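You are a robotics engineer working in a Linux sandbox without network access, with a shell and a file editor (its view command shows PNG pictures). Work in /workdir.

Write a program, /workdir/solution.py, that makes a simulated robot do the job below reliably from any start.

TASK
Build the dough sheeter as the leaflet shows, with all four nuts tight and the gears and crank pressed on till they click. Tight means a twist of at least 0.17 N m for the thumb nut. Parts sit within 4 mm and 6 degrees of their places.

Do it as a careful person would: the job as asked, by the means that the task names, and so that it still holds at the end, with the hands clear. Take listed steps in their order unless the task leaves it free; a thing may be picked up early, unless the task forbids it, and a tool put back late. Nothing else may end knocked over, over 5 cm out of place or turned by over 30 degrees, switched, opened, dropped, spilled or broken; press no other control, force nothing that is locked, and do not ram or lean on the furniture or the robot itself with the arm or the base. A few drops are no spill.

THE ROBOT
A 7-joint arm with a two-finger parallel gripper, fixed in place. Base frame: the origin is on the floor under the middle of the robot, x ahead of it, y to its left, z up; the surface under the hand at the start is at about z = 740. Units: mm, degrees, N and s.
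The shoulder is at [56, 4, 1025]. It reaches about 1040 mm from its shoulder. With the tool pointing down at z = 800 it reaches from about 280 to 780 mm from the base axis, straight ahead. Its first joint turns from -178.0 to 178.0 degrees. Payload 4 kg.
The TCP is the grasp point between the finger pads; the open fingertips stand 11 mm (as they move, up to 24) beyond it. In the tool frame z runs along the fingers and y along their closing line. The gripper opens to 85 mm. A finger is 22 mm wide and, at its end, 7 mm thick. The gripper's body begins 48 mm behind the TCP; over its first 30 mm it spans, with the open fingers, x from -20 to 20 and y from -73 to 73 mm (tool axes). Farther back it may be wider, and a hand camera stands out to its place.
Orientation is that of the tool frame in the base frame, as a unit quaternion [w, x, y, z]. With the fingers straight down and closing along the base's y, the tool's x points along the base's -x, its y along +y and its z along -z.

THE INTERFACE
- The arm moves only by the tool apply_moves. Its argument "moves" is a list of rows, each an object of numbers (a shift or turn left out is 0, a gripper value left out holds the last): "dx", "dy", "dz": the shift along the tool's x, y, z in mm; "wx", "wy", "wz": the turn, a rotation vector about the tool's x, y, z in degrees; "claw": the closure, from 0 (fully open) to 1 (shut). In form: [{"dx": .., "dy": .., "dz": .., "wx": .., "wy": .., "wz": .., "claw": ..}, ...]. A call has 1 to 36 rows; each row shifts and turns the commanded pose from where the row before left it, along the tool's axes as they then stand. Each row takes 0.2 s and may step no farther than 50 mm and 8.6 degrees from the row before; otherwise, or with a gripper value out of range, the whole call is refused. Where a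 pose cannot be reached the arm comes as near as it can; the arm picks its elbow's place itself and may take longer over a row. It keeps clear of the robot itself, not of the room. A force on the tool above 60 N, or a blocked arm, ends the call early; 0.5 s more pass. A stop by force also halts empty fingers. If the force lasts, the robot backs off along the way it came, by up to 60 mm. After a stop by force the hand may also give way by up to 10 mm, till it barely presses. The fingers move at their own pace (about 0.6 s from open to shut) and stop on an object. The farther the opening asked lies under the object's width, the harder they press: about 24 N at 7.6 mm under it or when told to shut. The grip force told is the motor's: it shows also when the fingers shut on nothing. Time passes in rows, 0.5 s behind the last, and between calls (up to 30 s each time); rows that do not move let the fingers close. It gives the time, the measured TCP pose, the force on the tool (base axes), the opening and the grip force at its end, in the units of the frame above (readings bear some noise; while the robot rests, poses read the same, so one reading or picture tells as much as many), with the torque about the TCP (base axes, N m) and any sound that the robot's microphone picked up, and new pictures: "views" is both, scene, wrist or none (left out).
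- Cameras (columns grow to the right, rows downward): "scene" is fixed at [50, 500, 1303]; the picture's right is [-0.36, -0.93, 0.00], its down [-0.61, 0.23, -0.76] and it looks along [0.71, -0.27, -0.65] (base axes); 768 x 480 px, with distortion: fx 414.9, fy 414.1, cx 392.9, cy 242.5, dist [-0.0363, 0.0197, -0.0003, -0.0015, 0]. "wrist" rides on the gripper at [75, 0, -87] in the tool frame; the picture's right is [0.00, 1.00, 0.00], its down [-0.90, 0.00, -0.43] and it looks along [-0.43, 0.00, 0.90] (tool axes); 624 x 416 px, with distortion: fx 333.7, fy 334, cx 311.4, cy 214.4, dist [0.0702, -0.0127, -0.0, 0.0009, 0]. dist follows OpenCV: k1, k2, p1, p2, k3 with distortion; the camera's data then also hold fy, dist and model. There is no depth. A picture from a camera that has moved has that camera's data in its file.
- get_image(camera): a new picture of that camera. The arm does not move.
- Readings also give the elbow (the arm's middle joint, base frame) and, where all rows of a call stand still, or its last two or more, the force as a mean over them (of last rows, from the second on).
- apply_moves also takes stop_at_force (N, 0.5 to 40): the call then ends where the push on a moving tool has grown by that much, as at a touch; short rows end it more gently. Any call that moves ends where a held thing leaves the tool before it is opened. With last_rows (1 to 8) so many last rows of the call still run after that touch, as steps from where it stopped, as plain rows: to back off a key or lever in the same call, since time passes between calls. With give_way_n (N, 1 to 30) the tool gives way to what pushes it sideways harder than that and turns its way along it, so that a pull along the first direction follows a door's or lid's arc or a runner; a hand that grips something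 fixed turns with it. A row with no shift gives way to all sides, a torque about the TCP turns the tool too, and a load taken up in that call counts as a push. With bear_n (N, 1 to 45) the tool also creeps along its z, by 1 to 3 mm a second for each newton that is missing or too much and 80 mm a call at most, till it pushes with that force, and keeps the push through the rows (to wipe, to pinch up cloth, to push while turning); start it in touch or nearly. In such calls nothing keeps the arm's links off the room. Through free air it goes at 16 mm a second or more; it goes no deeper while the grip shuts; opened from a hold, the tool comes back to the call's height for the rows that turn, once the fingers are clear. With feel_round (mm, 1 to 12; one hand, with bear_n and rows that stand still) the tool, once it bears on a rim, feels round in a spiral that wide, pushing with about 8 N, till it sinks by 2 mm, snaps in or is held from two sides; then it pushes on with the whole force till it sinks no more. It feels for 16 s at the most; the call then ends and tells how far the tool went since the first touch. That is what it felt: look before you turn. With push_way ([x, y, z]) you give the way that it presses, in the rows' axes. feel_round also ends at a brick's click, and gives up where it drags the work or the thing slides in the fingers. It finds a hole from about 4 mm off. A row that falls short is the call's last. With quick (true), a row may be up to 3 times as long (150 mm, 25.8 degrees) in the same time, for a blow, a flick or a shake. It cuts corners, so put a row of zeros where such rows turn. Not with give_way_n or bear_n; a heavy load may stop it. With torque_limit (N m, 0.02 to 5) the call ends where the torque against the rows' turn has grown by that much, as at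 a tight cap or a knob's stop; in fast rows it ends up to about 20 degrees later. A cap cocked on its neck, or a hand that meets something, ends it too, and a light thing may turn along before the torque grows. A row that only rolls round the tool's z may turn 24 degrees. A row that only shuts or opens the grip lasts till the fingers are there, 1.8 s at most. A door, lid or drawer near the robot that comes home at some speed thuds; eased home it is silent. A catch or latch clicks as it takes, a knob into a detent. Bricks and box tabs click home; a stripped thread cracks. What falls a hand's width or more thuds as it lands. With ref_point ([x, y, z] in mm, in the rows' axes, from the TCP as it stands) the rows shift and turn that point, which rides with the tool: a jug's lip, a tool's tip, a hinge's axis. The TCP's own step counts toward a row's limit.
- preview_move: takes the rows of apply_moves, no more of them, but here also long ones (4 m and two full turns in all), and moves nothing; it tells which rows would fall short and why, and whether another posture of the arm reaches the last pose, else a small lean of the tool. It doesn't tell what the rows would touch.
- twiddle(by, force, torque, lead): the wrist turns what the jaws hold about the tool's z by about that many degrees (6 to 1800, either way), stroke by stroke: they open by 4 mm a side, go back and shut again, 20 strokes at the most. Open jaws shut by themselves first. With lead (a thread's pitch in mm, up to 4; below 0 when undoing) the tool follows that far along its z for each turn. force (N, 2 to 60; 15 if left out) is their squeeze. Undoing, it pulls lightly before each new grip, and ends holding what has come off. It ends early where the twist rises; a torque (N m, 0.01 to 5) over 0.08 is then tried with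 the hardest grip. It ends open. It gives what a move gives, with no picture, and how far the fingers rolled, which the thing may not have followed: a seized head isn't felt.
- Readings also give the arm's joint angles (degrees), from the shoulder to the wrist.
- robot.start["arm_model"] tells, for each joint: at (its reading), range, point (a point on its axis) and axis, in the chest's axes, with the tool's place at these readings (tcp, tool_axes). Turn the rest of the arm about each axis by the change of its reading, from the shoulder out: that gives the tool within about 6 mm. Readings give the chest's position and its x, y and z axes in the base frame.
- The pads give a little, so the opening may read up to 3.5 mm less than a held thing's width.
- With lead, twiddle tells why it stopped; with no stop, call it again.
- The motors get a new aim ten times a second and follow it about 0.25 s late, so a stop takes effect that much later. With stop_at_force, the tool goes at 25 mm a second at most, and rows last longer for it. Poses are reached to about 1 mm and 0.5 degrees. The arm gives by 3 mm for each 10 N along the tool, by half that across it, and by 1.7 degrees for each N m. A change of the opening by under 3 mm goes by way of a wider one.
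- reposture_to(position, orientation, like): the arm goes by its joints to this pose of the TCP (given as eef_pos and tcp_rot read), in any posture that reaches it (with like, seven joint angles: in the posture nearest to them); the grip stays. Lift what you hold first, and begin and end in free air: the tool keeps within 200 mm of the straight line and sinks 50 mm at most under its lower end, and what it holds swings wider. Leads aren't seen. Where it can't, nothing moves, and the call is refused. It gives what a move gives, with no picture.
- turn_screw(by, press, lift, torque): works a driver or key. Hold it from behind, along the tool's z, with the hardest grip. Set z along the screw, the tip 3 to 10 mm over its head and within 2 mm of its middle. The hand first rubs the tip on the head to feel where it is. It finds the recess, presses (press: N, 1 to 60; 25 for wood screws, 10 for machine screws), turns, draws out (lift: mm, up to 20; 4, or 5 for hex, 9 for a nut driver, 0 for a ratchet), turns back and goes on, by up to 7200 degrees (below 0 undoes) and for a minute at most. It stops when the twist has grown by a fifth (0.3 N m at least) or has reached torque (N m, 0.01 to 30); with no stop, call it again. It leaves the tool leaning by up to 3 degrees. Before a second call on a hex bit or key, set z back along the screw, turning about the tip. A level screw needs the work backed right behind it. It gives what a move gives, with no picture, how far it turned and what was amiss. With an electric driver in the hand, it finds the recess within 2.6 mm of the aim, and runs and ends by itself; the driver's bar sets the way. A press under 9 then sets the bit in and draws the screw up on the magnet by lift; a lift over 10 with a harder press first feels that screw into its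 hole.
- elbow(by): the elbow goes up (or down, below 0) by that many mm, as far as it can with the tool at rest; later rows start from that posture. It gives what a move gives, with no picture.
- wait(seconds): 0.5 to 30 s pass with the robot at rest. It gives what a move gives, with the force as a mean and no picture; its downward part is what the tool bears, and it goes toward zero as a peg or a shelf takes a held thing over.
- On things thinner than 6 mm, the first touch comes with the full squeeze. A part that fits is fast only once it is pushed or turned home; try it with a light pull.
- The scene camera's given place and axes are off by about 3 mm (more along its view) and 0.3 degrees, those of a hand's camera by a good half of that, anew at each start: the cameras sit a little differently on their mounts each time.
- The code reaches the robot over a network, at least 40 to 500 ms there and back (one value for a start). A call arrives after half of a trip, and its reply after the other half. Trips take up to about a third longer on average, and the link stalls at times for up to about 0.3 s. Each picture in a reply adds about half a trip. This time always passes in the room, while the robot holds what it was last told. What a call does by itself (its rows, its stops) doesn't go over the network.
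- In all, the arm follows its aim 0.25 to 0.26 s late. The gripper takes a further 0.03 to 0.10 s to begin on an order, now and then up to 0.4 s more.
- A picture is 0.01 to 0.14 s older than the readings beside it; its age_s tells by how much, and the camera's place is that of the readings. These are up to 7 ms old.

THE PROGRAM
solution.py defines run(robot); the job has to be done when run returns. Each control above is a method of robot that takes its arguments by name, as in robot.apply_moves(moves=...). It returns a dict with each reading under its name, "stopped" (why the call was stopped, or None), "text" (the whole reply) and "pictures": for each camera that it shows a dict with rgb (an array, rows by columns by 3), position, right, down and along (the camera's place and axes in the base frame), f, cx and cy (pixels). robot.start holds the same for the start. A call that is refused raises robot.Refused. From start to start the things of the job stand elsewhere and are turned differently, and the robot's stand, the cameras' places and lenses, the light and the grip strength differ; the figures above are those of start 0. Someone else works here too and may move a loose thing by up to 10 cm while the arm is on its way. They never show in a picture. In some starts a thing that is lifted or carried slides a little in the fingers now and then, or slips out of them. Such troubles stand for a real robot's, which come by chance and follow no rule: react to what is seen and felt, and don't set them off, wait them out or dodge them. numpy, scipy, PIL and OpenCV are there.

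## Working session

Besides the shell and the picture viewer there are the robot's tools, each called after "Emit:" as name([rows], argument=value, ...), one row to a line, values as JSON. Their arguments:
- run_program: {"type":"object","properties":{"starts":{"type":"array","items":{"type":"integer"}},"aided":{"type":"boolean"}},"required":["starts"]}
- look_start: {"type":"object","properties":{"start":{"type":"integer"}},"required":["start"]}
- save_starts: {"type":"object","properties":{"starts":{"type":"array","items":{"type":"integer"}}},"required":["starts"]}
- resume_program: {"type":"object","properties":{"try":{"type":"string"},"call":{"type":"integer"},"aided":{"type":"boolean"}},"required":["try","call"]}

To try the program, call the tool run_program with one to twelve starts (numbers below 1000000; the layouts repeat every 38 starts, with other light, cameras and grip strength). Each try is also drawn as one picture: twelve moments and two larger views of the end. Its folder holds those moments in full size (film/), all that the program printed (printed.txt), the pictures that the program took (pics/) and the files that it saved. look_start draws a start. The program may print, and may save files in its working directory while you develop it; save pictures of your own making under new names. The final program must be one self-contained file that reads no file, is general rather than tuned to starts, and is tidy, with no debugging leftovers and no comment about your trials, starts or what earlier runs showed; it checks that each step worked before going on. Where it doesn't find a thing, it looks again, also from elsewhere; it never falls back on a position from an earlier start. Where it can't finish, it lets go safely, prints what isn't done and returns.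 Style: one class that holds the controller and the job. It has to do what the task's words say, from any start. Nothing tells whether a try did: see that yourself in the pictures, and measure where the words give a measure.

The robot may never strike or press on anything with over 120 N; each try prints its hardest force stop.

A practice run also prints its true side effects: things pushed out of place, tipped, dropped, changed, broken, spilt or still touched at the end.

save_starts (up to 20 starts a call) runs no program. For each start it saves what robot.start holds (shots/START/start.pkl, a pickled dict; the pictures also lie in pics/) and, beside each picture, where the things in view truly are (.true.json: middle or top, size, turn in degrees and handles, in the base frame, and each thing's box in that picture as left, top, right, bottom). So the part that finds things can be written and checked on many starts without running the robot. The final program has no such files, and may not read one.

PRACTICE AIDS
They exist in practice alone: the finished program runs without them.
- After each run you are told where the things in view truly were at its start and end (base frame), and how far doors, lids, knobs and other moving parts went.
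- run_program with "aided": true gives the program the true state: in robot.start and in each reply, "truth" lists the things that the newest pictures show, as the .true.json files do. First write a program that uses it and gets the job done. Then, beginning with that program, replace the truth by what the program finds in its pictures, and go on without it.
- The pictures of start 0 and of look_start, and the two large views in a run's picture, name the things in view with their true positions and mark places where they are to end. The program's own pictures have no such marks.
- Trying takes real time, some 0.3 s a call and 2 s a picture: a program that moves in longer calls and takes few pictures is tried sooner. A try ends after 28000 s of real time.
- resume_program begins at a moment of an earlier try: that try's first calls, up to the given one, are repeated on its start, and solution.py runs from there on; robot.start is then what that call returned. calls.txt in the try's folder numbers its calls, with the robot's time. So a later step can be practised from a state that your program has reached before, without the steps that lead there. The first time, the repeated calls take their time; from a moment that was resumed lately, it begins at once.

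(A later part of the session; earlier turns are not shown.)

```bash
cd /workdir && cat src/0_head.py src/a_geom.py src/b_parts.py
```

```text
"""Builds the dough sheeter of the leaflet, guided by the hand's camera and the force on the tool.

Lengths are in mm and angles in degrees; poses are 4 x 4 matrices. The sheeter's frame lies on the table under the
middle of the rollers, with x towards the gears and y away from the feed bridge.
"""
from functools import lru_cache
from itertools import product
from types import SimpleNamespace as Item

import cv2
import numpy as np
from numpy.linalg import inv
from scipy.ndimage import maximum_filter1d
from scipy.spatial.transform import Rotation

TABLE, PLATE = 740.0, 16.0
X, Y, Z = np.eye(3)
BOTH = (1, -1)


def unit(v):
    v = np.asarray(v, float)
    return v / np.linalg.norm(v, axis=-1, keepdims=True)


def cross(a, b):
    return a[..., (1, 2, 0)] * b[..., (2, 0, 1)] - a[..., (2, 0, 1)] * b[..., (1, 2, 0)]


def pose(shift=(0, 0, 0), turn=(0, 0, 0)):
    """4 x 4 pose from a shift and a rotation vector in degrees."""
    T = np.eye(4)
    T[:3, :3] = cv2.Rodrigues(np.radians(np.asarray(turn, float)))[0]
    T[:3, 3] = shift
    return T


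def at(x=0.0, y=0.0, z=0.0, yaw=0.0):
    return pose((x, y, z), (0, 0, yaw))


def frame(origin, z, y):
    """Pose whose z axis is z and whose y axis lies nearest to y."""
    z = unit(z)
    x = unit(cross(np.asarray(y, float), z))
    T = np.eye(4)
    T[:3] = np.column_stack([x, cross(z, x), z, origin])
    return T


def put(T, points):
    return np.asarray(points, float) @ T[:3, :3].T + T[:3, 3]


def turn_of(T):
    return Rotation.from_matrix(T[:3, :3]).as_rotvec(degrees=True)


def yaw_of(T):
    return np.degrees(np.arctan2(T[1, 0], T[0, 0]))


def apart(A, B):
    """Distance and angle between two poses."""
    return np.linalg.norm(A[:3, 3] - B[:3, 3]), np.linalg.norm(turn_of(inv(A) @ B))


def between(A, B, s):
    """The pose at share s of the straight way from A to B."""
    return pose(s * (B[:3, 3] - A[:3, 3])) @ A @ pose(turn=s * turn_of(inv(A) @ B))


def prism(axis, lo, hi, corners, cut=False, radius=None):
    """Convex solid: corners run anticlockwise in the two axes that follow `axis`."""
    e = np.roll(np.eye(3), -axis, axis=0)
    ring = np.asarray(corners, float) @ e[1:]
    along = unit(np.roll(ring, -1, axis=0) - ring)
    sides = cross(along, e[0])
    return Item(axis=e[0], lo=lo, hi=hi, ring=ring, along=along, sides=sides, cut=cut, radius=radius,
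                normals=np.vstack([sides, e[0], -e[0]]), offsets=np.r_[(sides * ring).sum(1), hi, -lo])


def box(x, y, z, cut=False):
    """Box from three ranges; a single number is a width about zero."""
    (x0, x1), (y0, y1), (z0, z1) = [(-r / 2, r / 2) if np.isscalar(r) else sorted(r) for r in (x, y, z)]
    return prism(2, z0, z1, [(x0, y0), (x1, y0), (x1, y1), (x0, y1)], cut)


def rod(axis, lo, hi, middle, diameter, cut=False):
    n = 12 if diameter < 11 else 24
    a = (np.arange(n) - 0.5) * 2 * np.pi / n
    corners = np.c_[np.cos(a), np.sin(a)] * diameter / 2 / np.cos(np.pi / n) + middle
    return prism(axis, lo, hi, corners, cut, diameter / 2)


def depth(shape, points):
    """Signed distance, a little short of the true one, from points to a shape (below 0 inside)."""
    d = np.maximum.reduceat(points @ shape.normals.T - shape.offsets, shape.starts, axis=1)
    outer = d[:, ~shape.cut].min(1)
    return np.maximum(outer, -d[:, shape.cut].min(1)) if shape.cut.any() else outer


def shadowed(shape, points, eye):
    """Which points the shape hides from the eye."""
    gap = shape.offsets + shape.slack - points @ shape.normals.T
    rate = (eye - points) @ shape.normals.T
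    t = gap / np.where(np.abs(rate) < 1e-9, 1e-9, rate)
    enter = np.maximum.reduceat(np.where(rate < -1e-9, t, 0), shape.starts, axis=1).clip(0)
    leave = np.minimum.reduceat(np.where(rate >= -1e-9, t, 1), shape.starts, axis=1).clip(None, 1)
    hit = (enter < leave)[:, ~shape.cut]
    for j in np.flatnonzero(shape.cut):
        hit &= (enter[:, ~shape.cut] < enter[:, j:j + 1]) | (leave[:, ~shape.cut] > leave[:, j:j + 1])
    return hit.any(1)


def spread(a, b, step):
    n = max(1, round(np.linalg.norm(b - a) / step))
    return a + (np.arange(n)[:, None] + 0.5) / n * (b - a)


def build(solids, step=2.5):
    """Shape from solids and cuts, with points along its sharp edges and points on its skin."""
    counts = [len(s.offsets) for s in solids]
    cut = np.array([s.cut for s in solids])
    shape = Item(normals=np.vstack([s.normals for s in solids]), offsets=np.concatenate([s.offsets for s in solids]),
                 starts=np.cumsum([0] + counts[:-1]), cut=cut, slack=np.repeat(np.where(cut, 0.15, -0.15), counts),
                 rounds=np.array([(*(p + s.ring.mean(0)), *s.axis, s.radius) for s in solids if s.radius and not s.cut
                                  for p in spread(s.lo * s.axis, s.hi * s.axis, step)]).reshape(-1, 7),
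                 corners=[np.vstack([s.ring + s.lo * s.axis, s.ring + s.hi * s.axis]) for s in solids if not s.cut])
    lines = []
    for s in solids:
        for i, (a, b) in enumerate(zip(s.ring, np.roll(s.ring, -1, axis=0))):
            for h in (s.lo, s.hi):
                rim = spread(a, b, 1e3 if s.radius else step) + h * s.axis
                lines.append((rim, s.along[i], s.axis, s.sides[i]))
            foot, u, v = ((a + b) / 2, s.sides[i], s.along[i]) if s.radius else (a, s.along[i], -s.along[i - 1])
            if not s.radius or i % 3 == 0:
                lines.append((spread(foot + s.lo * s.axis, foot + s.hi * s.axis, step), s.axis, u, v))
    points = np.vstack([line[0] for line in lines])
    way, u, v = [np.vstack([np.tile(line[k], (len(line[0]), 1)) for line in lines]) for k in (1, 2, 3)]
    inside = sum(depth(shape, points + 0.1 * (i * u + j * v)) < 0 for i in (1, -1) for j in (1, -1))
    first = np.zeros(len(points), bool)
    first[np.unique(points.round(1), axis=0, return_index=True)[1]] = True
    sharp = (inside % 2 == 1) & first
    shape.points, shape.ways, shape.skin = points[sharp], way[sharp], points[(inside > 0) & (inside < 3) & first]
    shape.low, shape.high = shape.skin.min(0), shape.skin.max(0)
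    shape.middle = (shape.low + shape.high) / 2
    shape.radius = np.linalg.norm(shape.skin - shape.middle, axis=1).max()
    cloud = np.random.default_rng(0).uniform(shape.low, shape.high, (2000, 3))
    shape.bulk = cloud[depth(shape, cloud) < -0.5][:300]
    return shape


def clearance(movers, things, within):
    """Least gap between two lists of (shape, pose) pairs; gaps wider than `within` are not told apart."""
    gap = within
    for a, A in movers:
        skin = put(A, a.skin)
        low, high = skin.min(0) - within, skin.max(0) + within
        for b, B in things:
            middle, half = put(B, b.middle), np.abs(B[:3, :3]) @ (b.high - b.middle)
            if (middle + half < low).any() or (middle - half > high).any():
                continue
            for solid, points in ((a, put(inv(A) @ B, b.skin)), (b, put(inv(B), skin))):
                points = points[((points > solid.low - within) & (points < solid.high + within)).all(1)]
                if len(points):
                    gap = min(gap, depth(solid, points).min())
    return gap


def outline(shape, eye, stride=1):
    """Points and directions of the edges and round outlines that the shape shows to the eye."""
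    centre, axis, radius = shape.rounds[:, :3], shape.rounds[:, 3:6], shape.rounds[:, 6:]
    out = eye - centre
    out -= axis * (out * axis).sum(1, keepdims=True)
    c = radius / np.maximum(np.linalg.norm(out, axis=1, keepdims=True), radius)
    rims = [centre + c * (c * out + side * np.sqrt(1 - c * c) * cross(axis, out)) for side in BOTH]
    points, ways = np.vstack([shape.points, *rims])[::stride], np.vstack([shape.ways, axis, axis])[::stride]
    proud = np.vstack([shape.points, *(centre + 1.02 * (rim - centre) for rim in rims)])[::stride]
    seen = ~shadowed(shape, proud, eye)
    return points[seen], ways[seen]


def project(view, q):
    """Pixels of points given in the camera's frame."""
    z = np.maximum(q[..., 2], 1.0)
    x, y = (q[..., 0] / z).clip(-1.6, 1.6), (q[..., 1] / z).clip(-1.6, 1.6)
    k1, k2, p1, p2, k3 = view.dist
    r = x * x + y * y
    s = 1 + r * (k1 + r * (k2 + r * k3))
    return np.stack([view.K[0, 0] * (x * s + 2 * p1 * x * y + p2 * (r + 2 * x * x)) + view.K[0, 2],
                     view.K[1, 1] * (y * s + p1 * (r + 2 * y * y) + 2 * p2 * x * y) + view.K[1, 2]], -1)


def sample(image, uv):
    """Image values at pixel positions given as an array of rows by columns by two."""
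    return cv2.remap(image, uv.astype(np.float32), None, cv2.INTER_LINEAR)


def trace(view, uv, normal, reach):
    """Offset along the normal, and contrast, of the picture's best edge near each pixel."""
    s = np.arange(-reach - 1.5, reach + 1.6, 0.5)
    line = uv[:, None] + s[:, None] * normal[:, None]
    side = (normal[:, ::-1] * (1, -1))[:, None]
    profile = sum(sample(view.rgb, line + k * side) for k in (-1, 0, 1)) / 3
    slope = np.linalg.norm(profile[:, 3:] - profile[:, :-3], axis=2)
    s = s[1:-2] + 0.25
    peak = (slope[:, 1:-1] >= slope[:, 2:]) & (slope[:, 1:-1] > slope[:, :-2])
    merit = peak * np.sqrt(slope[:, 1:-1]) * np.exp(-0.7 * (s[1:-1] / reach) ** 2)
    k = merit.argmax(1) + 1
    a, b, c = [slope[np.arange(len(k)), k + j] for j in (-1, 0, 1)]
    return s[k] + (0.25 * (a - c) / np.minimum(a - 2 * b + c, -1e-6)).clip(-0.3, 0.3), b * (merit.max(1) > 0)


def slider(height, seats):
    """A block that runs in a cheek's slot, with half-round seats in its top (1) or bottom (-1)."""
    return ([box(25.6, 39.5, height - 0.4)] + [box(19.5, (s * 14.35, s * 19.75), height - 0.4, True) for s in BOTH]
            + [rod(0, -12.8, 12.8, (0, s * height / 2), 14, True) for s in seats])


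def bores(height):
    return [rod(2, -height / 2, height / 2, (0, s * 30), 7.7, True) for s in BOTH]


def roller(end):
    return [rod(0, -66, 66, (0, 0), 40), rod(0, -68, 68, (0, 0), 36), rod(0, -98, 98, (0, 0), 12), rod(0, 98, end, (0, 0), 8)]


def gear():
    tooth = np.array([(16.5, -1.8, 0), (24.8, -0.6, 0), (24.8, 0.6, 0), (16.5, 1.8, 0)])
    return ([rod(0, -7.5, 7.5, (0, 0), 34.9), rod(0, -7.5, 7.5, (0, 0), 9.5, True)]
            + [prism(0, -7.5, 7.5, put(at(yaw=a), tooth)[:, :2]) for a in range(15, 360, 30)])


def fingertip(width):
    """How far the fingertips stand beyond the TCP."""
    return np.interp(width, (25, 42, 60, 85), (24.5, 23, 20, 11.5))


def grip(point, closing, width, bites, cost=0, pitches=range(0, 360, 10), rough=False):
    """Poses of the tool, in a thing's frame, that close across it at a point which the fingertips pass by a bite.

    A rough grip serves only to set a thing down elsewhere.
    """
    start = frame(point, cross(X if abs(closing[0]) < 0.8 else Y, closing), closing)
    return [Item(pose=start @ pose(turn=pitch * Y) @ at(z=bite - fingertip(width), yaw=flip), width=width, cost=cost + 0.7 * rank, rough=rough)
            for pitch in pitches for flip in (0, 180) for rank, bite in enumerate(bites)]


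def turns(axis, step, flip=None):
    """The turns about an axis, with or without a half turn about another, that leave a thing looking the same."""
    return [pose(turn=a * axis) @ pose(turn=f) for a in range(0, 360, step) for f in ([UP] if flip is None else [UP, 180 * flip])]


def kind(solids, colour, rests, grips=(), same=(np.eye(4),), spin=180, step=2.5, marks=(), props=()):
    """A kind of thing: its shape, the ways it can rest (the first is upright) and the yaw after which it repeats.

    Marks are places along its x axis that tell it from its like: there the table shows (True) or does not.
    Props are poses on an edge from which it tips upright by itself.
    """
    rests, props = ([pose((0, 0, height), turn) for height, turn in ways] for ways in (rests, props))
    return Item(shape=build(solids, step), colour=colour, grips=grips, same=same, spin=spin, marks=marks, rests=rests, props=props)


def slider_kind(height, seats, colour):
    grips = (grip((0, 0, height / 2 - 5), X, 25.8, (9, 6, 3)) + grip((0, 0, 0), X, 25.8, (7, 3), 3, rough=True)
             + grip((0, 0, 0), Y, 39.7, (7, 3, 0, -3), 3, rough=True))
    rests = [(height / 2, UP), (12.9, FLAT), (19.85, ON_END)] + [(height / 2, OVER)] * (len(seats) == 1)
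    return kind(slider(height, seats), colour, rests, grips, turns(Z, 180, X if len(seats) == 2 else None), step=2)


def roller_kind(end):
    return kind(roller(end), 'pale', [(26, UP), (20, UP)], grip((0, 0, 0), Y, 40, (10, 6)), turns(X, 10), 360, 4, [(107, False), (123, end < 123)])


def gear_kind(colour):
    grips = [g for x in (0, 3, 6) for g in grip((x, 0, 0), Y, 48.6, (12, 9, 5, 2), x / 4)]
    return kind(gear(), colour, [(24.3, UP), (7.5, FLAT)], grips, turns(X, 30, Z))


UP, ON_END, FLAT, OVER = (0, 0, 0), (90, 0, 0), (0, 90, 0), (180, 0, 0)
KINDS = {
    'base': kind([box(210, (-112, 54.6), (0, 16))] + [box((s * 57, s * 63), (-98.7, -33.1), (8, 16), True) for s in BOTH]
                 + [rod(2, 16, 162, (s * 82, t * 30), 5.8) for s in BOTH for t in BOTH], 'grey', [(0, UP)],
                 [g for s in BOTH for t in BOTH for way in (X, Y) for g in grip((s * 82, t * 30, 112), way, 5.8, (10,))], spin=360, step=4),
    'leaflet': kind([prism(0, -210, 210, [(0, 0), (152, 0), (152, 257), (148.5, 257)])], 'pale', [(0, UP)], spin=360, step=8),
    'rack': kind([box(130, 120, (0, 12))], None, [(0, UP)], step=6),
    'cheek': kind([box(17.5, (s * 15.2, s * 42.7), 120) for s in BOTH] + [box(17.5, 30.4, (-60, -38))] + bores(120), 'red',
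                  [(60, UP), (9, FLAT), (43, ON_END), (60, OVER)],
                  [g for s in BOTH for g in grip((0, s * 29, 50), Y, 27.7, (14, 7)) + grip((0, s * 29, 50), X, 17.7, (14, 7), 2)
                   + grip((0, s * 29, 0), Y, 27.7, (6, 2, -1), 4, rough=True) + grip((0, s * 29, 0), X, 17.7, (9, 3), 4, rough=True)],
                  turns(Z, 180), step=3),
    'bronze bearing': slider_kind(20, [1], 'gold'),
    'gap block': slider_kind(43, BOTH, 'blue'),
    'top bearing': slider_kind(34, [-1], 'pale'),
    'white roller': roller_kind(114),
    'steel roller': roller_kind(130),
    'cap bar': kind([box(17.7, 85.7, 16)] + bores(16), 'red', [(8, UP), (9, FLAT)],
                    grip((0, 0, 0), X, 17.7, (5.5, 2, -1)) + grip((0, 0, 0), Z, 16, (-4,), 0, (0, 180), True)
                    + [g for a in (-24, -12, 12, 24) for g in grip((0, 0, 0), put(pose(turn=a * Y), X), 19.5, (1.5, -1), 5, (0, 180), True)],
                    turns(Z, 180, X), props=[(15.5, (0, 38, 0))]),
    'thumb nut': kind([rod(2, -3, 8, (0, 0), 24), rod(2, -8.5, -3, (0, 0), 14), rod(2, -8.5, 8, (0, 0), 7.4, True)], 'dark',
                      [(8.5, UP), (12.2, FLAT), (8.5, OVER)], grip((0, 0, 2), Y, 24.4, (7, 3, 0, -2)), turns(Z, 15), 0),
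    'white gear': gear_kind('pale'),
    'black gear': gear_kind('dark'),
    'crank': kind([rod(0, -7.5, 7.5, (0, 0), 20), rod(0, 7.5, 14.7, (0, 0), 17), box((8.5, 14.7), (0, 61.5), 13),
                   rod(0, 18, 56.3, (58, 0), 22), rod(0, 15.5, 58.8, (58, 0), 16), rod(0, -7.5, 7.5, (0, 0), 9, True)],
                  'pale', [(10.3, UP), (10.3, OVER)],
                  [g for roll in range(0, 180, 15) for g in grip((29, 58, 0), put(pose(turn=roll * X), Y), 22, (7, 3), 0,
                                                                 (-30, -15, 0, 15, 30, 150, 165, 180, 195, 210))], spin=360, step=2),
    'feed bridge': kind([box((s * 58.1, s * 61.9), 63.6, 90) for s in BOTH] + [box(116.2, 63.6, (23, 26))], 'steel',
                        [(45, UP), (31.8, ON_END), (45, OVER), (61.9, FLAT)],
                        [g for s in BOTH for y in (0, -8, 8) for g in grip((s * 60, y, 39), X, 3.8, (7.5, 3), abs(y) / 8)]
                        + [g for s in BOTH for g in grip((s * 60, 0, 0), X, 3.8, (0,), 3, rough=True) + grip((s * 52, 0, 25), Y, 63.6, (8,), 3, rough=True)],
                        turns(Z, 180), step=4),
}
KINDS['crank'].shape.bulk = KINDS['crank'].shape.bulk[KINDS['crank'].shape.bulk[:, 0] < 15]


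def step(name, seat, travel, host='base', way=-Z, spins=(np.eye(4),), lean=30, short=0, gap=16, thread=0):
    """A part's seat in the sheeter's frame, and how far and which way it goes there from where it first meets its host.

    The tool may lean by so many degrees there and may have to let go so many mm short of the seat. The part is
    lined up a gap before its host, and is screwed along the last mm of its way if there is a thread.
    """
    return Item(name=name, seat=at(*seat) @ at(z=0.6), travel=travel, host=host, way=way, spins=spins, lean=lean, short=short,
                gap=gap, thread=thread, snaps=way[0] != 0, part=None)


def leaflet_steps():
    sides = (-82, 82)
    return [*(step('cheek', (x, 0, 76), 146) for x in sides),
            *(step('bronze bearing', (x, 0, 48), 98, 'cheek', short=28) for x in sides),
            step('white roller', (0, 0, 58.3), 22, 'bronze bearing'),
            *(step('gap block', (x, 0, 79.5), 78, 'cheek') for x in sides),
            step('steel roller', (0, 0, 101.3), 22, 'gap block'),
            *(step('top bearing', (x, 0, 118), 35, 'cheek') for x in sides),
            *(step('cap bar', (x, 0, 144), 26) for x in sides),
            *(step('thumb nut', (x, y, 160.5), 10, spins=turns(Z, 30), lean=1, thread=5.7) for x in sides for y in (-30, 30)),
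            step('white gear', (106, 0, 58.3), 15.5, 'white roller', -X, [pose(turn=a * X) for a in (0, -30, 30)], 50, gap=26),
            step('black gear', (106, 0, 101.3), 31.5, 'steel roller', -X, [pose(turn=a * X) for a in (-15, 15, -45, 45)], 50, gap=12),
            step('crank', (121.5, 0, 101.3), 16, 'steel roller', -X, turns(X, 15), 40, gap=12),
            step('feed bridge', (0, -65.9, 53), 8)]


@lru_cache(None)
def fingers(width):
    """Shape of the fingers and their links in the tool's frame."""
    h, tip, knuckle = width / 2, fingertip(width), 62 + width * 0.16
    link = np.float32([(h + 1, tip - 37), (8, -60), (30, -95), (knuckle, -90), (knuckle, -62), (h + 30, tip - 48), (h + 14, tip - 36)])
    return build([solid for s in BOTH for solid in (
        box(22, (s * h, s * (h + 7)), (tip - 37, tip)), box(22, (s * (h + 7), s * (h + 13.5)), (tip - 38, tip - 5)),
        prism(0, -18, 18, cv2.convexHull(link * np.float32((s, 1)))[:, 0]))], 4)


WRIST = build([box(40, 40, (-78, -48)), box(40, 84, (-100, -68)), rod(2, -150, -97, (0, 0), 76), rod(2, -330, -150, (0, 0), 92),
               box((-52, -30), 32, (-112, -80)), box((30, 97), 28, (-114, -81)), box((30, 82), 92, (-165, -135))], 6)
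```

```bash
cd /workdir && cat src/c_see.py
```

```text
def colours(rgb, wood):
    """Masks of the colours that tell the parts apart, judged against the colour of the table's wood."""
    r, g, b = cv2.split(cv2.GaussianBlur(rgb, (0, 0), 0.8) * np.float32((185, 140, 100) / wood) + 4)
    neutral = (b > 0.72 * r) & (b < 1.2 * r)
    return dict(red=(r > 1.75 * g) & (b > 0.58 * g), blue=b > 1.2 * r, gold=(b < 0.56 * g) & (r < 1.9 * g),
                pale=neutral & (g > 135), steel=neutral & (g > 75), grey=neutral & (g < 190),
                dark=(b > 0.66 * r) & (b < 1.2 * r) & (g < 120),
                wood=(r > 1.15 * g) & (r < 1.6 * g) & (g > 1.2 * b) & (g < 1.75 * b) & (g > 50))


def bearings(view, blur):
    """For each of eight directions, where the picture has an edge across it within `blur` pixels."""
    if blur not in view.edges:
        smooth = cv2.GaussianBlur(view.rgb, (0, 0), 0.8)
        gx, gy = cv2.Sobel(smooth, -1, 1, 0), cv2.Sobel(smooth, -1, 0, 1)
        c, s = (gx * gx - gy * gy).sum(2), (2 * gx * gy).sum(2)
        size = np.hypot(c, s) + 1e-6
        strength = ((np.sqrt(size) - 20) / 70).clip(0, 1) / size
        maps = []
        for a in np.arange(8) * np.pi / 4:
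            m = cv2.dilate(np.float32(((c * np.cos(a) + s * np.sin(a) - 0.6 * size) / 0.3).clip(0, size) * strength),
                           np.ones((2 * blur - 1,) * 2))
            maps.append(np.uint8(255 * cv2.GaussianBlur(m, (0, 0), 0.5 * blur)))
        view.edges[blur] = np.array(maps)
    return view.edges[blur]


def inside(view, uv, margin=5):
    return ((uv > margin) & (uv < np.array(view.rgb.shape[1::-1]) - 1 - margin)).all(-1)


def unhidden(view, points, others):
    """Which points lie in the picture with none of the other (shape, pose) pairs before them."""
    eye = view.pose[:3, 3]
    q = put(inv(view.pose), points)
    seen = inside(view, project(view, q)) & (q[:, 2] > 20)
    rays = points - eye
    for shape, T in others:
        middle = put(T, shape.middle) - eye
        t = (rays @ middle / (rays * rays).sum(1)).clip(0, 1)
        near = seen & (np.linalg.norm(rays * t[:, None] - middle, axis=1) < shape.radius)
        if near.any():
            seen[near] = ~shadowed(shape, put(inv(T), points[near]), put(inv(T), eye))
    return seen


def edges_of(view, pieces, others):
    """Points and directions, in the room, of what the picture shows of the edges of (shape, pose) pairs."""
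    points, ways = [], []
    for i, (shape, T) in enumerate(pieces):
        p, w = outline(shape, put(inv(T), view.pose[:3, 3]))
        p = put(T, p)
        seen = unhidden(view, p, view.hand + others + pieces[:i] + pieces[i + 1:])
        points.append(p[seen])
        ways.append(w[seen] @ T[:3, :3].T)
    return np.vstack(points), np.vstack(ways)


def measure(view, points, ways, reach):
    """Per edge point: pixels to the picture's edge, a weight, and how the pixel moves across the edge with the point."""
    C = inv(view.pose)
    uv = project(view, put(C, points))
    rates = np.stack([project(view, put(C, points + 0.1 * e)) - uv for e in np.eye(3)], -1) * 10
    along = (rates @ ways[:, :, None])[:, :, 0]
    length = np.linalg.norm(along, axis=1) + 1e-9
    normal = along[:, ::-1] * (1, -1) / length[:, None]
    offset, contrast = trace(view, uv, normal, reach)
    return offset, (contrast / 25).clip(0, 1) ** 2, (normal[:, :, None] * rates).sum(1), length / np.linalg.norm(rates[:, 0], axis=1)


def solve(J, offset, weight, reach, sigma, x):
    """Robust step for parameters that stand at x and are believed to lie within sigma of zero."""
    step, prior = np.zeros(len(x)), 1 / np.square(sigma)
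    for _ in range(5):
        w = weight / (1 + ((offset - J @ step) / (0.25 * reach)) ** 2)
        step = np.linalg.solve(J.T @ (J * w[:, None]) + np.diag(prior), J.T @ (w * offset) - prior * x)
    return step


def fit(views, pieces, others, pivot, sigma, reaches=(6, 4, 3, 2, 2), focus=np.inf):
    """Moves (shape, pose) pairs as one onto the pictures' edges, by up to about sigma along and about the pivot's axes.

    Edges count less beyond `focus` from the pivot. Gives the motion, the share of the edges that were found, and how much edge was in sight.
    """
    x, motion, R = np.zeros(6), np.eye(4), pivot[:3, :3]
    for i, reach in enumerate(reaches):
        if i % 3 == 0:
            since = inv(motion)
            sights = [(v, *edges_of(v, [(s, motion @ T) for s, T in pieces], others)) for v in views]
            sights = [s for s in sights if len(s[1])]
            if not sights:
                return motion, 0.0, 0
        M, rows = motion @ since, []
        for view, points, ways in sights:
            points = put(M, points)
            offset, found, rate, length = measure(view, points, ways @ M[:3, :3].T, reach)
            arm = points - put(motion, pivot[:3, 3])
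            length = length / (1 + (np.linalg.norm(arm, axis=1) / focus) ** 4)
            rows.append(np.c_[offset, found, length, rate @ R, np.radians(cross(arm, rate)) @ R])
        rows = np.vstack(rows)
        offset, found, length, J = rows[:, 0], rows[:, 1], rows[:, 2], rows[:, 3:]
        step = solve(J, offset, found * length, reach, sigma, x)
        x += step
        motion = pivot @ pose(x[:3], x[3:]) @ inv(pivot)
    return motion, found * np.exp(-((offset - J @ step) / 1.1) ** 2) @ length / (length.sum() + 6), length.sum()


def scan(views, shape, poses, shifts, blur):
    """The best of all given poses, each tried at all given shifts, by the directions of the pictures' edges."""
    score, count = np.zeros((2, len(poses), len(shifts)))
    for view in views:
        maps, C = bearings(view, blur), inv(view.pose)
        for i, T in enumerate(poses):
            points, ways = outline(shape, put(inv(T), view.pose[:3, 3]), 1 + len(shape.points) // 170)
            q = put(C @ T, points)
            uv = project(view, q + np.r_[np.zeros((1, 3)), C[:3, :3].T][:, None])
            along = project(view, q + ways @ (C @ T)[:3, :3].T) - uv[0]
            k = np.round(np.arctan2(-along[:, 0], along[:, 1]) * 8 / np.pi).astype(int) % 8
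            uv = np.float32(uv[0] + np.tensordot(shifts, uv[1:] - uv[0], 1))
            w = cv2.remap(view.open.view(np.uint8), uv, None, cv2.INTER_NEAREST) * np.linalg.norm(along, axis=1)
            uv[..., 1] += k * maps.shape[1]
            score[i] += (cv2.remap(maps.reshape(-1, maps.shape[2]), uv, None, cv2.INTER_NEAREST) * w).sum(1) / 255
            count[i] += w.sum(1)
    score /= count + 0.15 * count.max() + 1e-6
    i, j = np.unravel_index(score.argmax(), score.shape)
    return pose(shifts[j]) @ poses[i], score[i, j]


def share(views, colour, points, others):
    """Share of the sights of these points that show the colour."""
    hits = []
    for view in views:
        u, v = project(view, put(inv(view.pose), points[unhidden(view, points, view.hand + others)])).round().astype(int).T
        hits.append(view.colours[colour][v, u])
    hits = np.concatenate(hits)
    return (hits.sum() + 0.25) / (len(hits) + 0.5)


def likeness(views, kind, T, others):
    """How well the pictures' colours agree with a thing of this kind at this pose, from 0 to 1."""
    return min(1, share(views, kind.colour, put(T, kind.shape.bulk), others) / 0.5)


def marked(views, kind, T, others):
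    """How well the pictures agree with the marks that tell a thing from its like."""
    return np.prod([1 - 0.4 * abs(share(views, 'wood', put(T, [(x + d, 0, 0) for d in (-3, 0, 3)]), others) - bare) for x, bare in kind.marks])


def grid(half, step):
    r = np.arange(-round(half / step), round(half / step) + 1) * step
    return np.array([(a, b, 0) for a in r for b in r], float)


REJECTED = [] #DEV
LYING = (8, 8, 0.01, 0.01, 0.01, 10)
FLOOR = np.stack(np.meshgrid(np.arange(-200, 1150, 4.0), np.arange(-900, 1000, 4.0), [TABLE], indexing='ij'), -1)[:, :, 0]


def cell(points):
    """Index of points in a map over FLOOR."""
    index = np.round((points - FLOOR[0, 0])[..., :2] / 4).astype(int).clip(0, np.array(FLOOR.shape[:2]) - 1)
    return index[..., 0], index[..., 1]


def from_above(views, colour, height):
    """Map over FLOOR of the share of the pictures that show this colour at this height over the table."""
    hits, seen = np.zeros((2, *FLOOR.shape[:2]), np.float32)
    for view in views:
        q = put(inv(view.pose), FLOOR[::4, ::4] + height * Z)
        uv = np.float32(np.where(q[..., 2:] > 20, project(view, q), -999))
        uv = cv2.warpAffine(uv, np.float32([[4, 0, 0], [0, 4, 0]]), FLOOR.shape[1::-1], borderMode=cv2.BORDER_REPLICATE)
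        hits += sample(np.float32(view.colours[colour] & view.open), uv)
        seen += sample(np.float32(view.open), uv)
    return hits / (seen + 0.2)


def peaks(cover, bulk, yaws, most):
    """Poses on the table at which the footprint of these points best matches a patch of a map over FLOOR."""
    left, top, width, height = cv2.boundingRect(np.uint8(cover > 0.2))
    if not width:
        return []
    window = np.s_[max(top - 8, 0):top + height + 8, max(left - 8, 0):left + width + 8]
    bins = np.arange(-0.5, 0.6 + 2 * (half := int(np.abs(bulk[:, :2]).max() * 1.3 / 4) + 8)) * 4 - 4 * half
    scores = []
    for yaw in yaws:
        foot = np.float32(np.histogram2d(*put(at(yaw=yaw), bulk)[:, :2].T, bins)[0] / len(bulk))
        scores.append(cv2.filter2D(cover[window], -1, cv2.GaussianBlur(foot, (0, 0), 0.7) - 0.7 * cv2.GaussianBlur(foot, (0, 0), 4)))
    best = np.max(scores, axis=0)
    i, j = np.nonzero((best > 0.1) & (best >= cv2.dilate(best, np.ones((9, 9)))))
    return [at(*FLOOR[window][i[k], j[k]], yaws[np.argmax([s[i[k], j[k]] for s in scores])]) for k in np.argsort(-best[i, j])[:most]]


def table_top(views):
    """Map over FLOOR of the wooden table."""
    wood = cv2.morphologyEx(np.uint8(from_above(views, 'wood', 0) > 0.5), cv2.MORPH_OPEN, np.ones((3, 3)))
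    rims = cv2.findContours(wood, cv2.RETR_EXTERNAL, cv2.CHAIN_APPROX_SIMPLE)[0]
    return cv2.fillConvexPoly(np.zeros_like(wood), cv2.convexHull(max(rims, key=cv2.contourArea)), 1)


def leaflet_pose(views, table):
    """The leaflet's foot is a pale strip of known length with the table before it and at both its ends."""
    pale, wood = from_above(views, 'pale', 3) * table, from_above(views, 'wood', 0)
    offsets, best = np.pad(np.mgrid[-240:241:4, -240:241:4].transpose(1, 2, 0), ((0, 0), (0, 0), (0, 1))), (0, None)
    for yaw in range(-180, 1, 3):
        x, y, _ = np.moveaxis(put(at(yaw=-yaw), offsets), -1, 0)
        strips = ((pale, (abs(x) < 206) & (y > 0) & (y < 14)), (wood, (abs(x) < 206) & (y < 0) & (y > -14)),
                  (wood, (abs(abs(x) - 224) < 10) & (abs(y - 5) < 10)))
        score = np.prod([cv2.filter2D(m, -1, np.float32(strip / strip.sum())) for m, strip in strips], axis=0)
        if score.max() > best[0]:
            best = score.max(), at(*FLOOR.reshape(-1, 3)[score.argmax()], yaw)
    return best[1] if best[0] > 0.15 else None


def judge(views, kind, T, others):
    """The merit and the pose of a resting thing that is fitted to the pictures from a pose nearby."""
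    motion, found, _ = fit(views, [(kind.shape, T)], others, pose(T[:3, 3]), LYING)
    return found * likeness(views, kind, motion @ T, others), motion @ T


def guesses(views, kind, rest, spot, yaws, others):
    """Poses, each with its merit, that a thing could have if it rests in this way near the spot, turned by one of the yaws."""
    shape = kind.shape
    middle = pose(put(rest, shape.bulk).mean(0) * (1, 1, 0))
    sight = [unhidden(v, put(spot @ rest, shape.bulk[:40]), v.hand + others).mean() / apart(v.pose, spot)[0] for v in views]
    views = [views[i] for i in np.argsort(sight)[::-1][:3] if sight[i] > 0]
    step = float(np.clip(shape.radius / 14, 2.5, 5))
    for group in yaws if views else ():
        blur = int(np.clip(round(step * 220 / apart(views[0].pose, spot)[0]) + 1, 2, 6))
        T, score = scan(views, shape, [spot @ middle @ at(yaw=yaw) @ inv(middle) @ rest for yaw in group], grid(4 * step, step), blur)
        if score > 0.25:
            merit, T = judge(views, kind, T, others)
            yield merit * marked(views, kind, T, others), T


def footprints(things):
    """Map over FLOOR of the ground that (shape, pose) pairs stand on."""
    ground = np.zeros(FLOOR.shape[:2], np.uint8)
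    for shape, T in things:
        cv2.fillConvexPoly(ground, cv2.convexHull(np.int32(cell(put(T, shape.skin))[::-1]).T.copy()), 1)
    return ground


def discover(views, ground, names, known, tumbled=False, least=0.3, level=0):
    """Poses of things of the named kinds on a map's ground, apart from the known (shape, pose) pairs; the surest first.

    A ground at a level over the table is the base's plate, on which dark things show only by their edges.
    """
    found = []
    for name in sorted(set(names)):
        kind = KINDS[name]
        for rest in kind.rests if tumbled else kind.rests[:1]:
            bulk, spin = put(rest, kind.shape.bulk), kind.spin if abs(rest[2, 2]) > 0.9 else 360
            if kind.shape.radius > 37:
                yaws = [np.arange(-16, 17, 4) + turn for turn in range(0, spin, 180)]
            else:
                yaws = [np.arange(0, max(spin, 1), 9)]
            cover = from_above(views, kind.colour, level + np.percentile(bulk[:, 2], 75)) * ground
            if level and kind.colour == 'dark':
                spots = [pose(point) for point in FLOOR[::5, ::5][cover[::5, ::5] > 0.3]]
            else:
                spots = peaks(cover, bulk, np.arange(0, max(spin, 1), 12), 2 * names.count(name) + 6)
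            found += [(merit, name, T) for spot in spots for merit, T in guesses(views, kind, rest, at(z=level) @ spot, yaws, known)]
    names, taken = list(names), []
    for merit, name, T in sorted(found, key=lambda f: -f[0]):
        shape = KINDS[name].shape
        clash = any((depth(other, put(inv(U) @ T, shape.bulk)) < 0).mean() > 0.08
                    for other, U in known + [(KINDS[n].shape, U) for n, U, _ in taken])
        if merit > least and name in names and not clash:
            names.remove(name)
            taken.append((name, T, merit))
        else: REJECTED.append((name, T, merit, clash)) #DEV
    return taken


def like_wood(pixels, wood):
    r, g, b = ((pixels + 1) / wood).T
    return (abs(r / g - 1) < 0.07) & (abs(b / g - 1) < 0.1) & (g > 0.4)


def wood_colour(rgb):
    """Colour of the table, which is the strongest brown in a picture of it."""
    pixels = np.float32(rgb[::4, ::4]).reshape(-1, 3) + 1
    r, g, b = pixels.T
    brown = pixels[(r > 1.1 * g) & (r < 1.7 * g) & (g > 1.1 * b) & (g < 1.8 * b) & (g > 40)]
    wood = np.median(brown[np.argsort(brown[:, 2] / brown[:, 0])[:len(brown) // 2]], axis=0)
    for _ in range(2):
        wood = np.median(pixels[like_wood(pixels, wood)], axis=0)
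    return wood


def make_view(picture, tool, width, wood):
    """A picture of the hand's camera with what is needed to measure in it; wood is the table's colour."""
    rgb, given = np.float32(picture['rgb']), np.eye(4)
    given[:3] = np.column_stack([picture[key] for key in ('right', 'down', 'along', 'position')])
    given[:3, :3] = Rotation.from_matrix(given[:3, :3]).as_matrix()
    view = Item(rgb=rgb, given=given, pose=given, dist=picture['dist'], edges={}, tool=tool, hand=[(fingers(round(width)), tool)],
                K=np.array([[picture['f'], 0, picture['cx']], [0, picture['fy'], picture['cy']], [0, 0, 1]]))
    covered = np.zeros(rgb.shape[:2], np.uint8)
    for corners in view.hand[0][0].corners:
        cv2.fillConvexPoly(covered, cv2.convexHull(np.int32(project(view, put(inv(given) @ tool, corners)))), 1)
    view.open = cv2.dilate(covered, np.ones((9, 9))) == 0
    pixels = rgb[::4, ::4][view.open[::4, ::4]]
    wooden = pixels[like_wood(pixels, wood)]
    view.colours = colours(rgb, wood * (np.median(wooden[:, 1]) / wood[1] if len(wooden) > 500 else 1))
    return view


def calibrate(views, things):
    """The camera's true pose in its given frame, from pictures of several (shape, pose) pairs that lie on the table."""
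    x, sigma = np.zeros(6 + 3 * len(things)), np.r_[2.5, 2.5, 2.5, 0.25, 0.25, 0.25, np.full(3 * len(things), 8)]
    for reach in (5, 3, 2, 2):
        moved = [(shape, pose((*d[:2], 0)) @ T @ at(yaw=d[2])) for (shape, T), d in zip(things, x[6:].reshape(-1, 3))]
        rows = []
        for view in views:
            view.pose = view.given @ pose(x[:3], x[3:6])
            for i, (shape, T) in enumerate(moved):
                if not inside(view, project(view, put(inv(view.pose) @ T, shape.bulk))).any():
                    continue
                points, ways = edges_of(view, [(shape, T)], moved[:i] + moved[i + 1:])
                if len(points):
                    offset, found, rate, length = measure(view, points, ways, reach)
                    J, R = np.zeros((len(points), len(x))), view.pose[:3, :3]
                    J[:, :6] = -np.c_[rate @ R, np.radians(cross(points - view.pose[:3, 3], rate)) @ R]
                    J[:, 6 + 3 * i:9 + 3 * i] = np.c_[rate[:, :2], np.radians(cross(points - T[:3, 3], rate)[:, 2])]
                    rows.append(np.c_[offset, found * length, J])
        rows = np.vstack(rows)
        x += solve(rows[:, 2:], rows[:, 0], rows[:, 1], reach, sigma, x)
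    return pose(x[:3], x[3:6])
```

```bash
cd /workdir && cat src/d_arm.py
```

```text
DOWN = pose(turn=180 * X)
UPPER_ARM, FOREARM, HAND = 420.7, 314.3, 309.5
STIFFNESS = np.array([1.7, 1.7, 3.3])


def piece(thing):
    return KINDS[thing.name].shape, thing.pose


class Sheeter:
    """Controller of the arm, and the job that it does."""

    def __init__(self, robot):
        self.robot, self.reply = robot, robot.start
        self.aim = self.tool()
        axes = np.array(robot.start['arm_model']['point'])
        self.shoulder = np.array(robot.start['chest position']) + (*axes[0, :2], axes[1, 2])
        picture = robot.start['pictures']['wrist']
        self.wood = wood_colour(picture['rgb'])
        self.camera = inv(self.aim) @ make_view(picture, self.aim, 85, self.wood).given
        self.correction, self.clicks = np.eye(4), 0
        self.table = self.base = self.held = self.grasp = self.last_seen = None
        self.things, self.steps = [], leaflet_steps()

    # Readings

    def tool(self):
        T = pose(self.reply['eef_pos'])
        T[:3, :3] = Rotation.from_quat(np.roll(self.reply['tcp_rot'], -1)).as_matrix()
        return T

    def width(self):
        return self.reply['gripper_width']

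    def view(self):
        """A new picture of the hand's camera."""
        picture = self.robot.get_image(camera='wrist')['pictures']['wrist']
        view = make_view(picture, self.tool(), self.width(), self.wood)
        view.pose = view.given @ self.correction
        return view

    # The arm's reach

    def polar(self, T):
        """A pose as the wrist's azimuth, radius and height, the tool's lean, and its twist from camera outermost."""
        x, y, z = T[:3, 3] - HAND * T[:3, 2] - self.shoulder
        azimuth = np.degrees(np.arctan2(y, x))
        local = at(yaw=-azimuth) @ T @ DOWN
        axis = cross(Z, local[:3, 2])
        lean = axis * np.degrees(np.arccos(min(local[2, 2], 1))) / max(np.linalg.norm(axis), 1e-9)
        return np.array([azimuth, np.hypot(x, y), z, *lean[:2], yaw_of(pose(turn=-lean) @ local)])

    def unpolar(self, values):
        azimuth, radius, z, lean_x, lean_y, twist = values
        return at(*self.shoulder, azimuth) @ pose((radius, 0, z), (lean_x, lean_y, 0)) @ at(yaw=twist) @ DOWN @ at(z=HAND)

    def posture(self, T):
        """Joint angles for a pose with the elbow on top."""
        azimuth, radius, z = self.polar(T)[:3]
        span = np.hypot(radius, z)
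        bend = np.arccos(np.clip((span ** 2 - UPPER_ARM ** 2 - FOREARM ** 2) / (2 * UPPER_ARM * FOREARM), -1, 1))
        rise = np.arctan2(radius, z) - np.arctan2(FOREARM * np.sin(bend), UPPER_ARM + FOREARM * np.cos(bend))
        R = inv(at(yaw=azimuth) @ pose(turn=np.degrees(rise + bend) * Y)) @ T @ at(yaw=180)
        return np.degrees([np.radians(azimuth), rise, 0, bend, -np.arctan2(R[1, 2], R[0, 2]), np.arccos(R[2, 2].clip(-1, 1)),
                           -np.arctan2(R[2, 1], -R[2, 0])])

    def strain(self, T):
        """How hard a pose is for the arm; infinite where it is out of reach."""
        q = self.posture(T)
        near = np.linalg.norm(T[:2, 3] - self.shoulder[:2]) < 195
        if near or not 19 < q[3] < 141 or not 7 < q[5] < 113 or abs(q[4]) > 110:
            return np.inf
        return max(0, 35 - q[3]) / 10 + max(0, q[3] - 132) / 4 + max(0, 22 - q[5]) / 4 + abs(q[6]) / 200 + max(0, abs(q[6]) - 150) / 4

    def reachable(self, T):
        """The pose, drawn in or pushed out as far as the arm needs."""
        values = self.polar(T)
        values[1] = np.clip(values[1], max(200, np.sqrt(max(275 ** 2 - values[2] ** 2, 0))), np.sqrt(max(720 ** 2 - values[2] ** 2, 1)))
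        return self.unpolar(values)

    # Room to move

    def pieces(self, *without):
        """The things on the table as (shape, pose) pairs."""
        return [piece(t) for t in self.things if all(t is not other for other in (self.held, *without))]

    def loose(self):
        return [t for t in self.things if KINDS[t.name].grips and not t.seated and t is not self.held]

    def built(self):
        return [t for t in self.things if t.seated]

    def load(self):
        return [(KINDS[self.held.name].shape, self.grasp.grip)] if self.held else []

    def clear(self, poses, width, margin, things, load=(), floor=1.5):
        """Whether the hand, with a load given in the tool's frame, stays off the table and the things at all these poses."""
        hand = [(fingers(round(width)), np.eye(4)), (WRIST, np.eye(4)), *load]
        for T in poses:
            movers = [(shape, T @ U) for shape, U in hand]
            if min((shape.skin @ U[2, :3]).min() + U[2, 3] for shape, U in movers) < TABLE + floor or clearance(movers, things, margin) < margin:
                return False
        return True

    def open_above(self, T, width, things, load=()):
        """Whether the hand can come down to a pose from high above."""
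        return self.clear([self.reachable(at(z=rise) @ T) for rise in (0, 25, 55, 95, 150)], width, 4, things, load)

    # Moving

    def send(self, poses, width=None, **options):
        """Moves through poses a row apart; tells why it was stopped, if it was."""
        rows = []
        for T in poses:
            shift = inv(self.aim) @ T
            rows.append(dict(zip(('dx', 'dy', 'dz', 'wx', 'wy', 'wz'), map(float, (*shift[:3, 3], *turn_of(shift))))))
            self.aim = T
        if width is not None:
            rows[0]['claw'] = float(np.interp(width, (0, 17.2, 25.5, 34.2, 42, 60, 85), (1, 0.8, 0.7, 0.6, 0.5, 0.3, 0)))
        for start in range(0, len(rows), 36):
            self.reply = self.robot.apply_moves(moves=rows[start:start + 36], **options)
            self.clicks += 'snap' in self.reply['text'] or 'click' in self.reply['text']
            if self.reply['stopped']:
                break
        distance, angle = apart(self.aim, self.tool())
        LOG.move(self, len(rows), width, options) #DEV
        if self.reply['stopped'] or 'bear_n' in options or distance > 2.5 or angle > 0.8:
            self.aim = self.tool()
        if self.held and self.width() < self.grasp.width - min(6, 0.6 * self.grasp.width):
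            self.lose()
        return self.reply['stopped']

    @staticmethod
    def spaced(path, pace):
        """Poses a row apart along a path, which maps 0..1 to poses, with a soft start and end."""
        shares = np.linspace(0, 1, 41)
        poses = [path(s) for s in shares]
        length = np.r_[0, np.cumsum([max(d / pace, a / min(8, pace), 1e-6) for d, a in map(apart, poses, poses[1:])])]
        for count in range(1, 999):
            edge = np.minimum(np.arange(count), np.arange(count)[::-1])
            speed = np.minimum(1, (5 + 13 * edge) / pace)
            if speed.sum() >= length[-1]:
                return [path(s) for s in np.interp(np.cumsum(speed) / speed.sum() * length[-1], length, shares)]

    def glide(self, goal, pace=40, **options):
        start = self.aim
        return self.send(self.spaced(lambda s: between(start, goal, s), pace), **options)

    def settle(self, goal, within=0.6):
        """Takes out what the arm's play and give leave of the way to a pose."""
        for _ in range(3):
            distance, angle = apart(goal, self.tool())
            if distance < within and angle < 0.6:
                return
            self.aim = between(self.aim, self.tool(), 0.7)
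            self.glide(goal, 10)

    def push(self, way, distance, pace, force):
        """Moves along a way till it has gone so far or meets the force; tells whether it met it."""
        return bool(self.glide(pose(way * distance) @ self.aim, pace, stop_at_force=force))

    def relax(self):
        """Gives way till nothing pushes on the tool."""
        force = np.array(self.reply['force']) @ self.aim[:3, :3]
        if np.linalg.norm(force) > 3:
            self.send([self.aim @ pose(force / STIFFNESS)])
            self.aim = self.tool()

    def set_width(self, width):
        self.send([self.aim], width)

    def hover(self, T):
        return self.reachable(T @ at(z=-95))

    def back_off(self):
        """Draws the hand straight back from a thing and opens it."""
        start, middle, end = self.aim, self.aim @ at(z=-35), self.hover(self.aim)
        self.send(self.spaced(lambda s: between(start, middle, s), 15) + self.spaced(lambda s: between(middle, end, s), 30))
        self.set_width(85)

    def arc(self, goal, dip):
        """The way round the arm's axis to a goal, as a map from a share of the way and a height to a pose."""
        a, b = self.polar(self.aim), self.polar(goal)
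        a[5] += 360 * round((self.reply['joint angles'][6] - a[5]) / 360)
        b[5] += 360 * round((self.posture(self.reachable(at(z=40) @ goal))[6] - b[5]) / 360)
        if abs(b[5]) > 172 and a[5] * b[5] < 0:
            b[5] -= 360 * np.sign(b[5])

        def along(share, height):
            T = self.unpolar(a + share * (b - a) - (0, dip * np.sin(np.pi * share), 0, 0, 0, 0))
            return self.reachable(at(z=height - T[2, 3]) @ T)
        return along

    def skyline(self, along, ends, width):
        """Shares of a way, and heights there that keep the hand off the things; a part is carried no higher than it has to be."""
        things, load = self.pieces(), self.load()
        distance, angle = apart(along(0, ends[0]), along(1, ends[0]))
        shares, heights = np.linspace(0, 1, int(distance / 22 + angle / 12) + 3), []
        floor = 130 if distance > 80 and not load else 18
        for share in shares:
            levels = (min(ends) if load else max(ends)) + np.arange(0, 400, 12)
            heights.append(next((z for z in levels if self.clear([along(share, z)], width, 17, things, load, floor)), levels[-1]))
        heights = maximum_filter1d(heights, 3)
        heights[[0, -1]] = np.maximum(heights[[0, -1]], ends)
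        return shares, (heights - 1.5 * distance * abs(shares - shares[:, None])).max(1)

    def routes(self, goal, width):
        """Ever higher paths, in three legs, that lead up, round the arm's axis and down to the goal."""
        here, pace = self.aim, 26 if self.held else 42
        for dip in (0, 120):
            along = self.arc(goal, dip)
            shares, heights = self.skyline(along, (here[2, 3], goal[2, 3]), width)
            for rise in (0, 30, 70, 130):
                def across(share):
                    return along(share, np.interp(share, shares, heights) + rise)
                legs = (lambda s: between(here, across(0), s), across, lambda s: between(across(1), goal, s))
                yield [self.spaced(leg, pace) if leg is across or apart(leg(0), leg(1))[0] > 0.01 else [] for leg in legs]

    def route(self, goal, width):
        """The lowest path to the goal that keeps off the things, as a first leg that has to be felt out and the rest."""
        things, load, tight = self.pieces(), self.load(), None
        for up, across, down in self.routes(goal, width):
            if self.clear(across, width, 11, things, load, 12) and self.clear(down, width, 1, things, load):
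                if self.clear(up[1:], self.width(), 1, things, load):
                    return [], up + across + down
                tight = tight or (up, across + down)
        if not tight:
            raise RuntimeError('there is no free way')
        return tight

    def travel(self, goal):
        """Goes to a pose in free air, with the hand open if it is empty, and comes to rest there."""
        width = None if self.held else 85
        for _ in range(3):
            if abs(self.reply['joint angles'][2]) > 50:
                self.reply = self.robot.elbow(by=300)
                LOG('elbow', self.reply['joint angles'], self.reply['elbow']) #DEV
            tight, free = self.route(goal, width or self.width())
            if tight and self.send(tight, stop_at_force=15):
                raise RuntimeError('the hand is caught')
            self.send(free + [goal], width)
            distance, angle = apart(goal, self.tool())
            if distance < 8 and angle < 2:
                return
            self.unwind()
        raise RuntimeError('the arm does not get there')

    def unwind(self):
        """Brings the elbow back on top, high over the table."""
        self.glide(self.reachable(at(z=max(0, 1080 - self.aim[2, 3])) @ self.aim))
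        values = self.polar(self.aim)
        values[1:] = 450, 380, 0, 0, np.clip(values[5], -90, 90)
        self.reposture(self.unpolar(values))

    def reposture(self, goal):
        turn = np.roll(Rotation.from_matrix(goal[:3, :3]).as_quat(), 1)
        self.reply = self.robot.reposture_to(position=goal[:3, 3].tolist(), orientation=turn.tolist(), like=self.posture(goal).tolist())
        self.aim = self.tool()
        LOG('reposture', self.reply['joint angles']) #DEV
```

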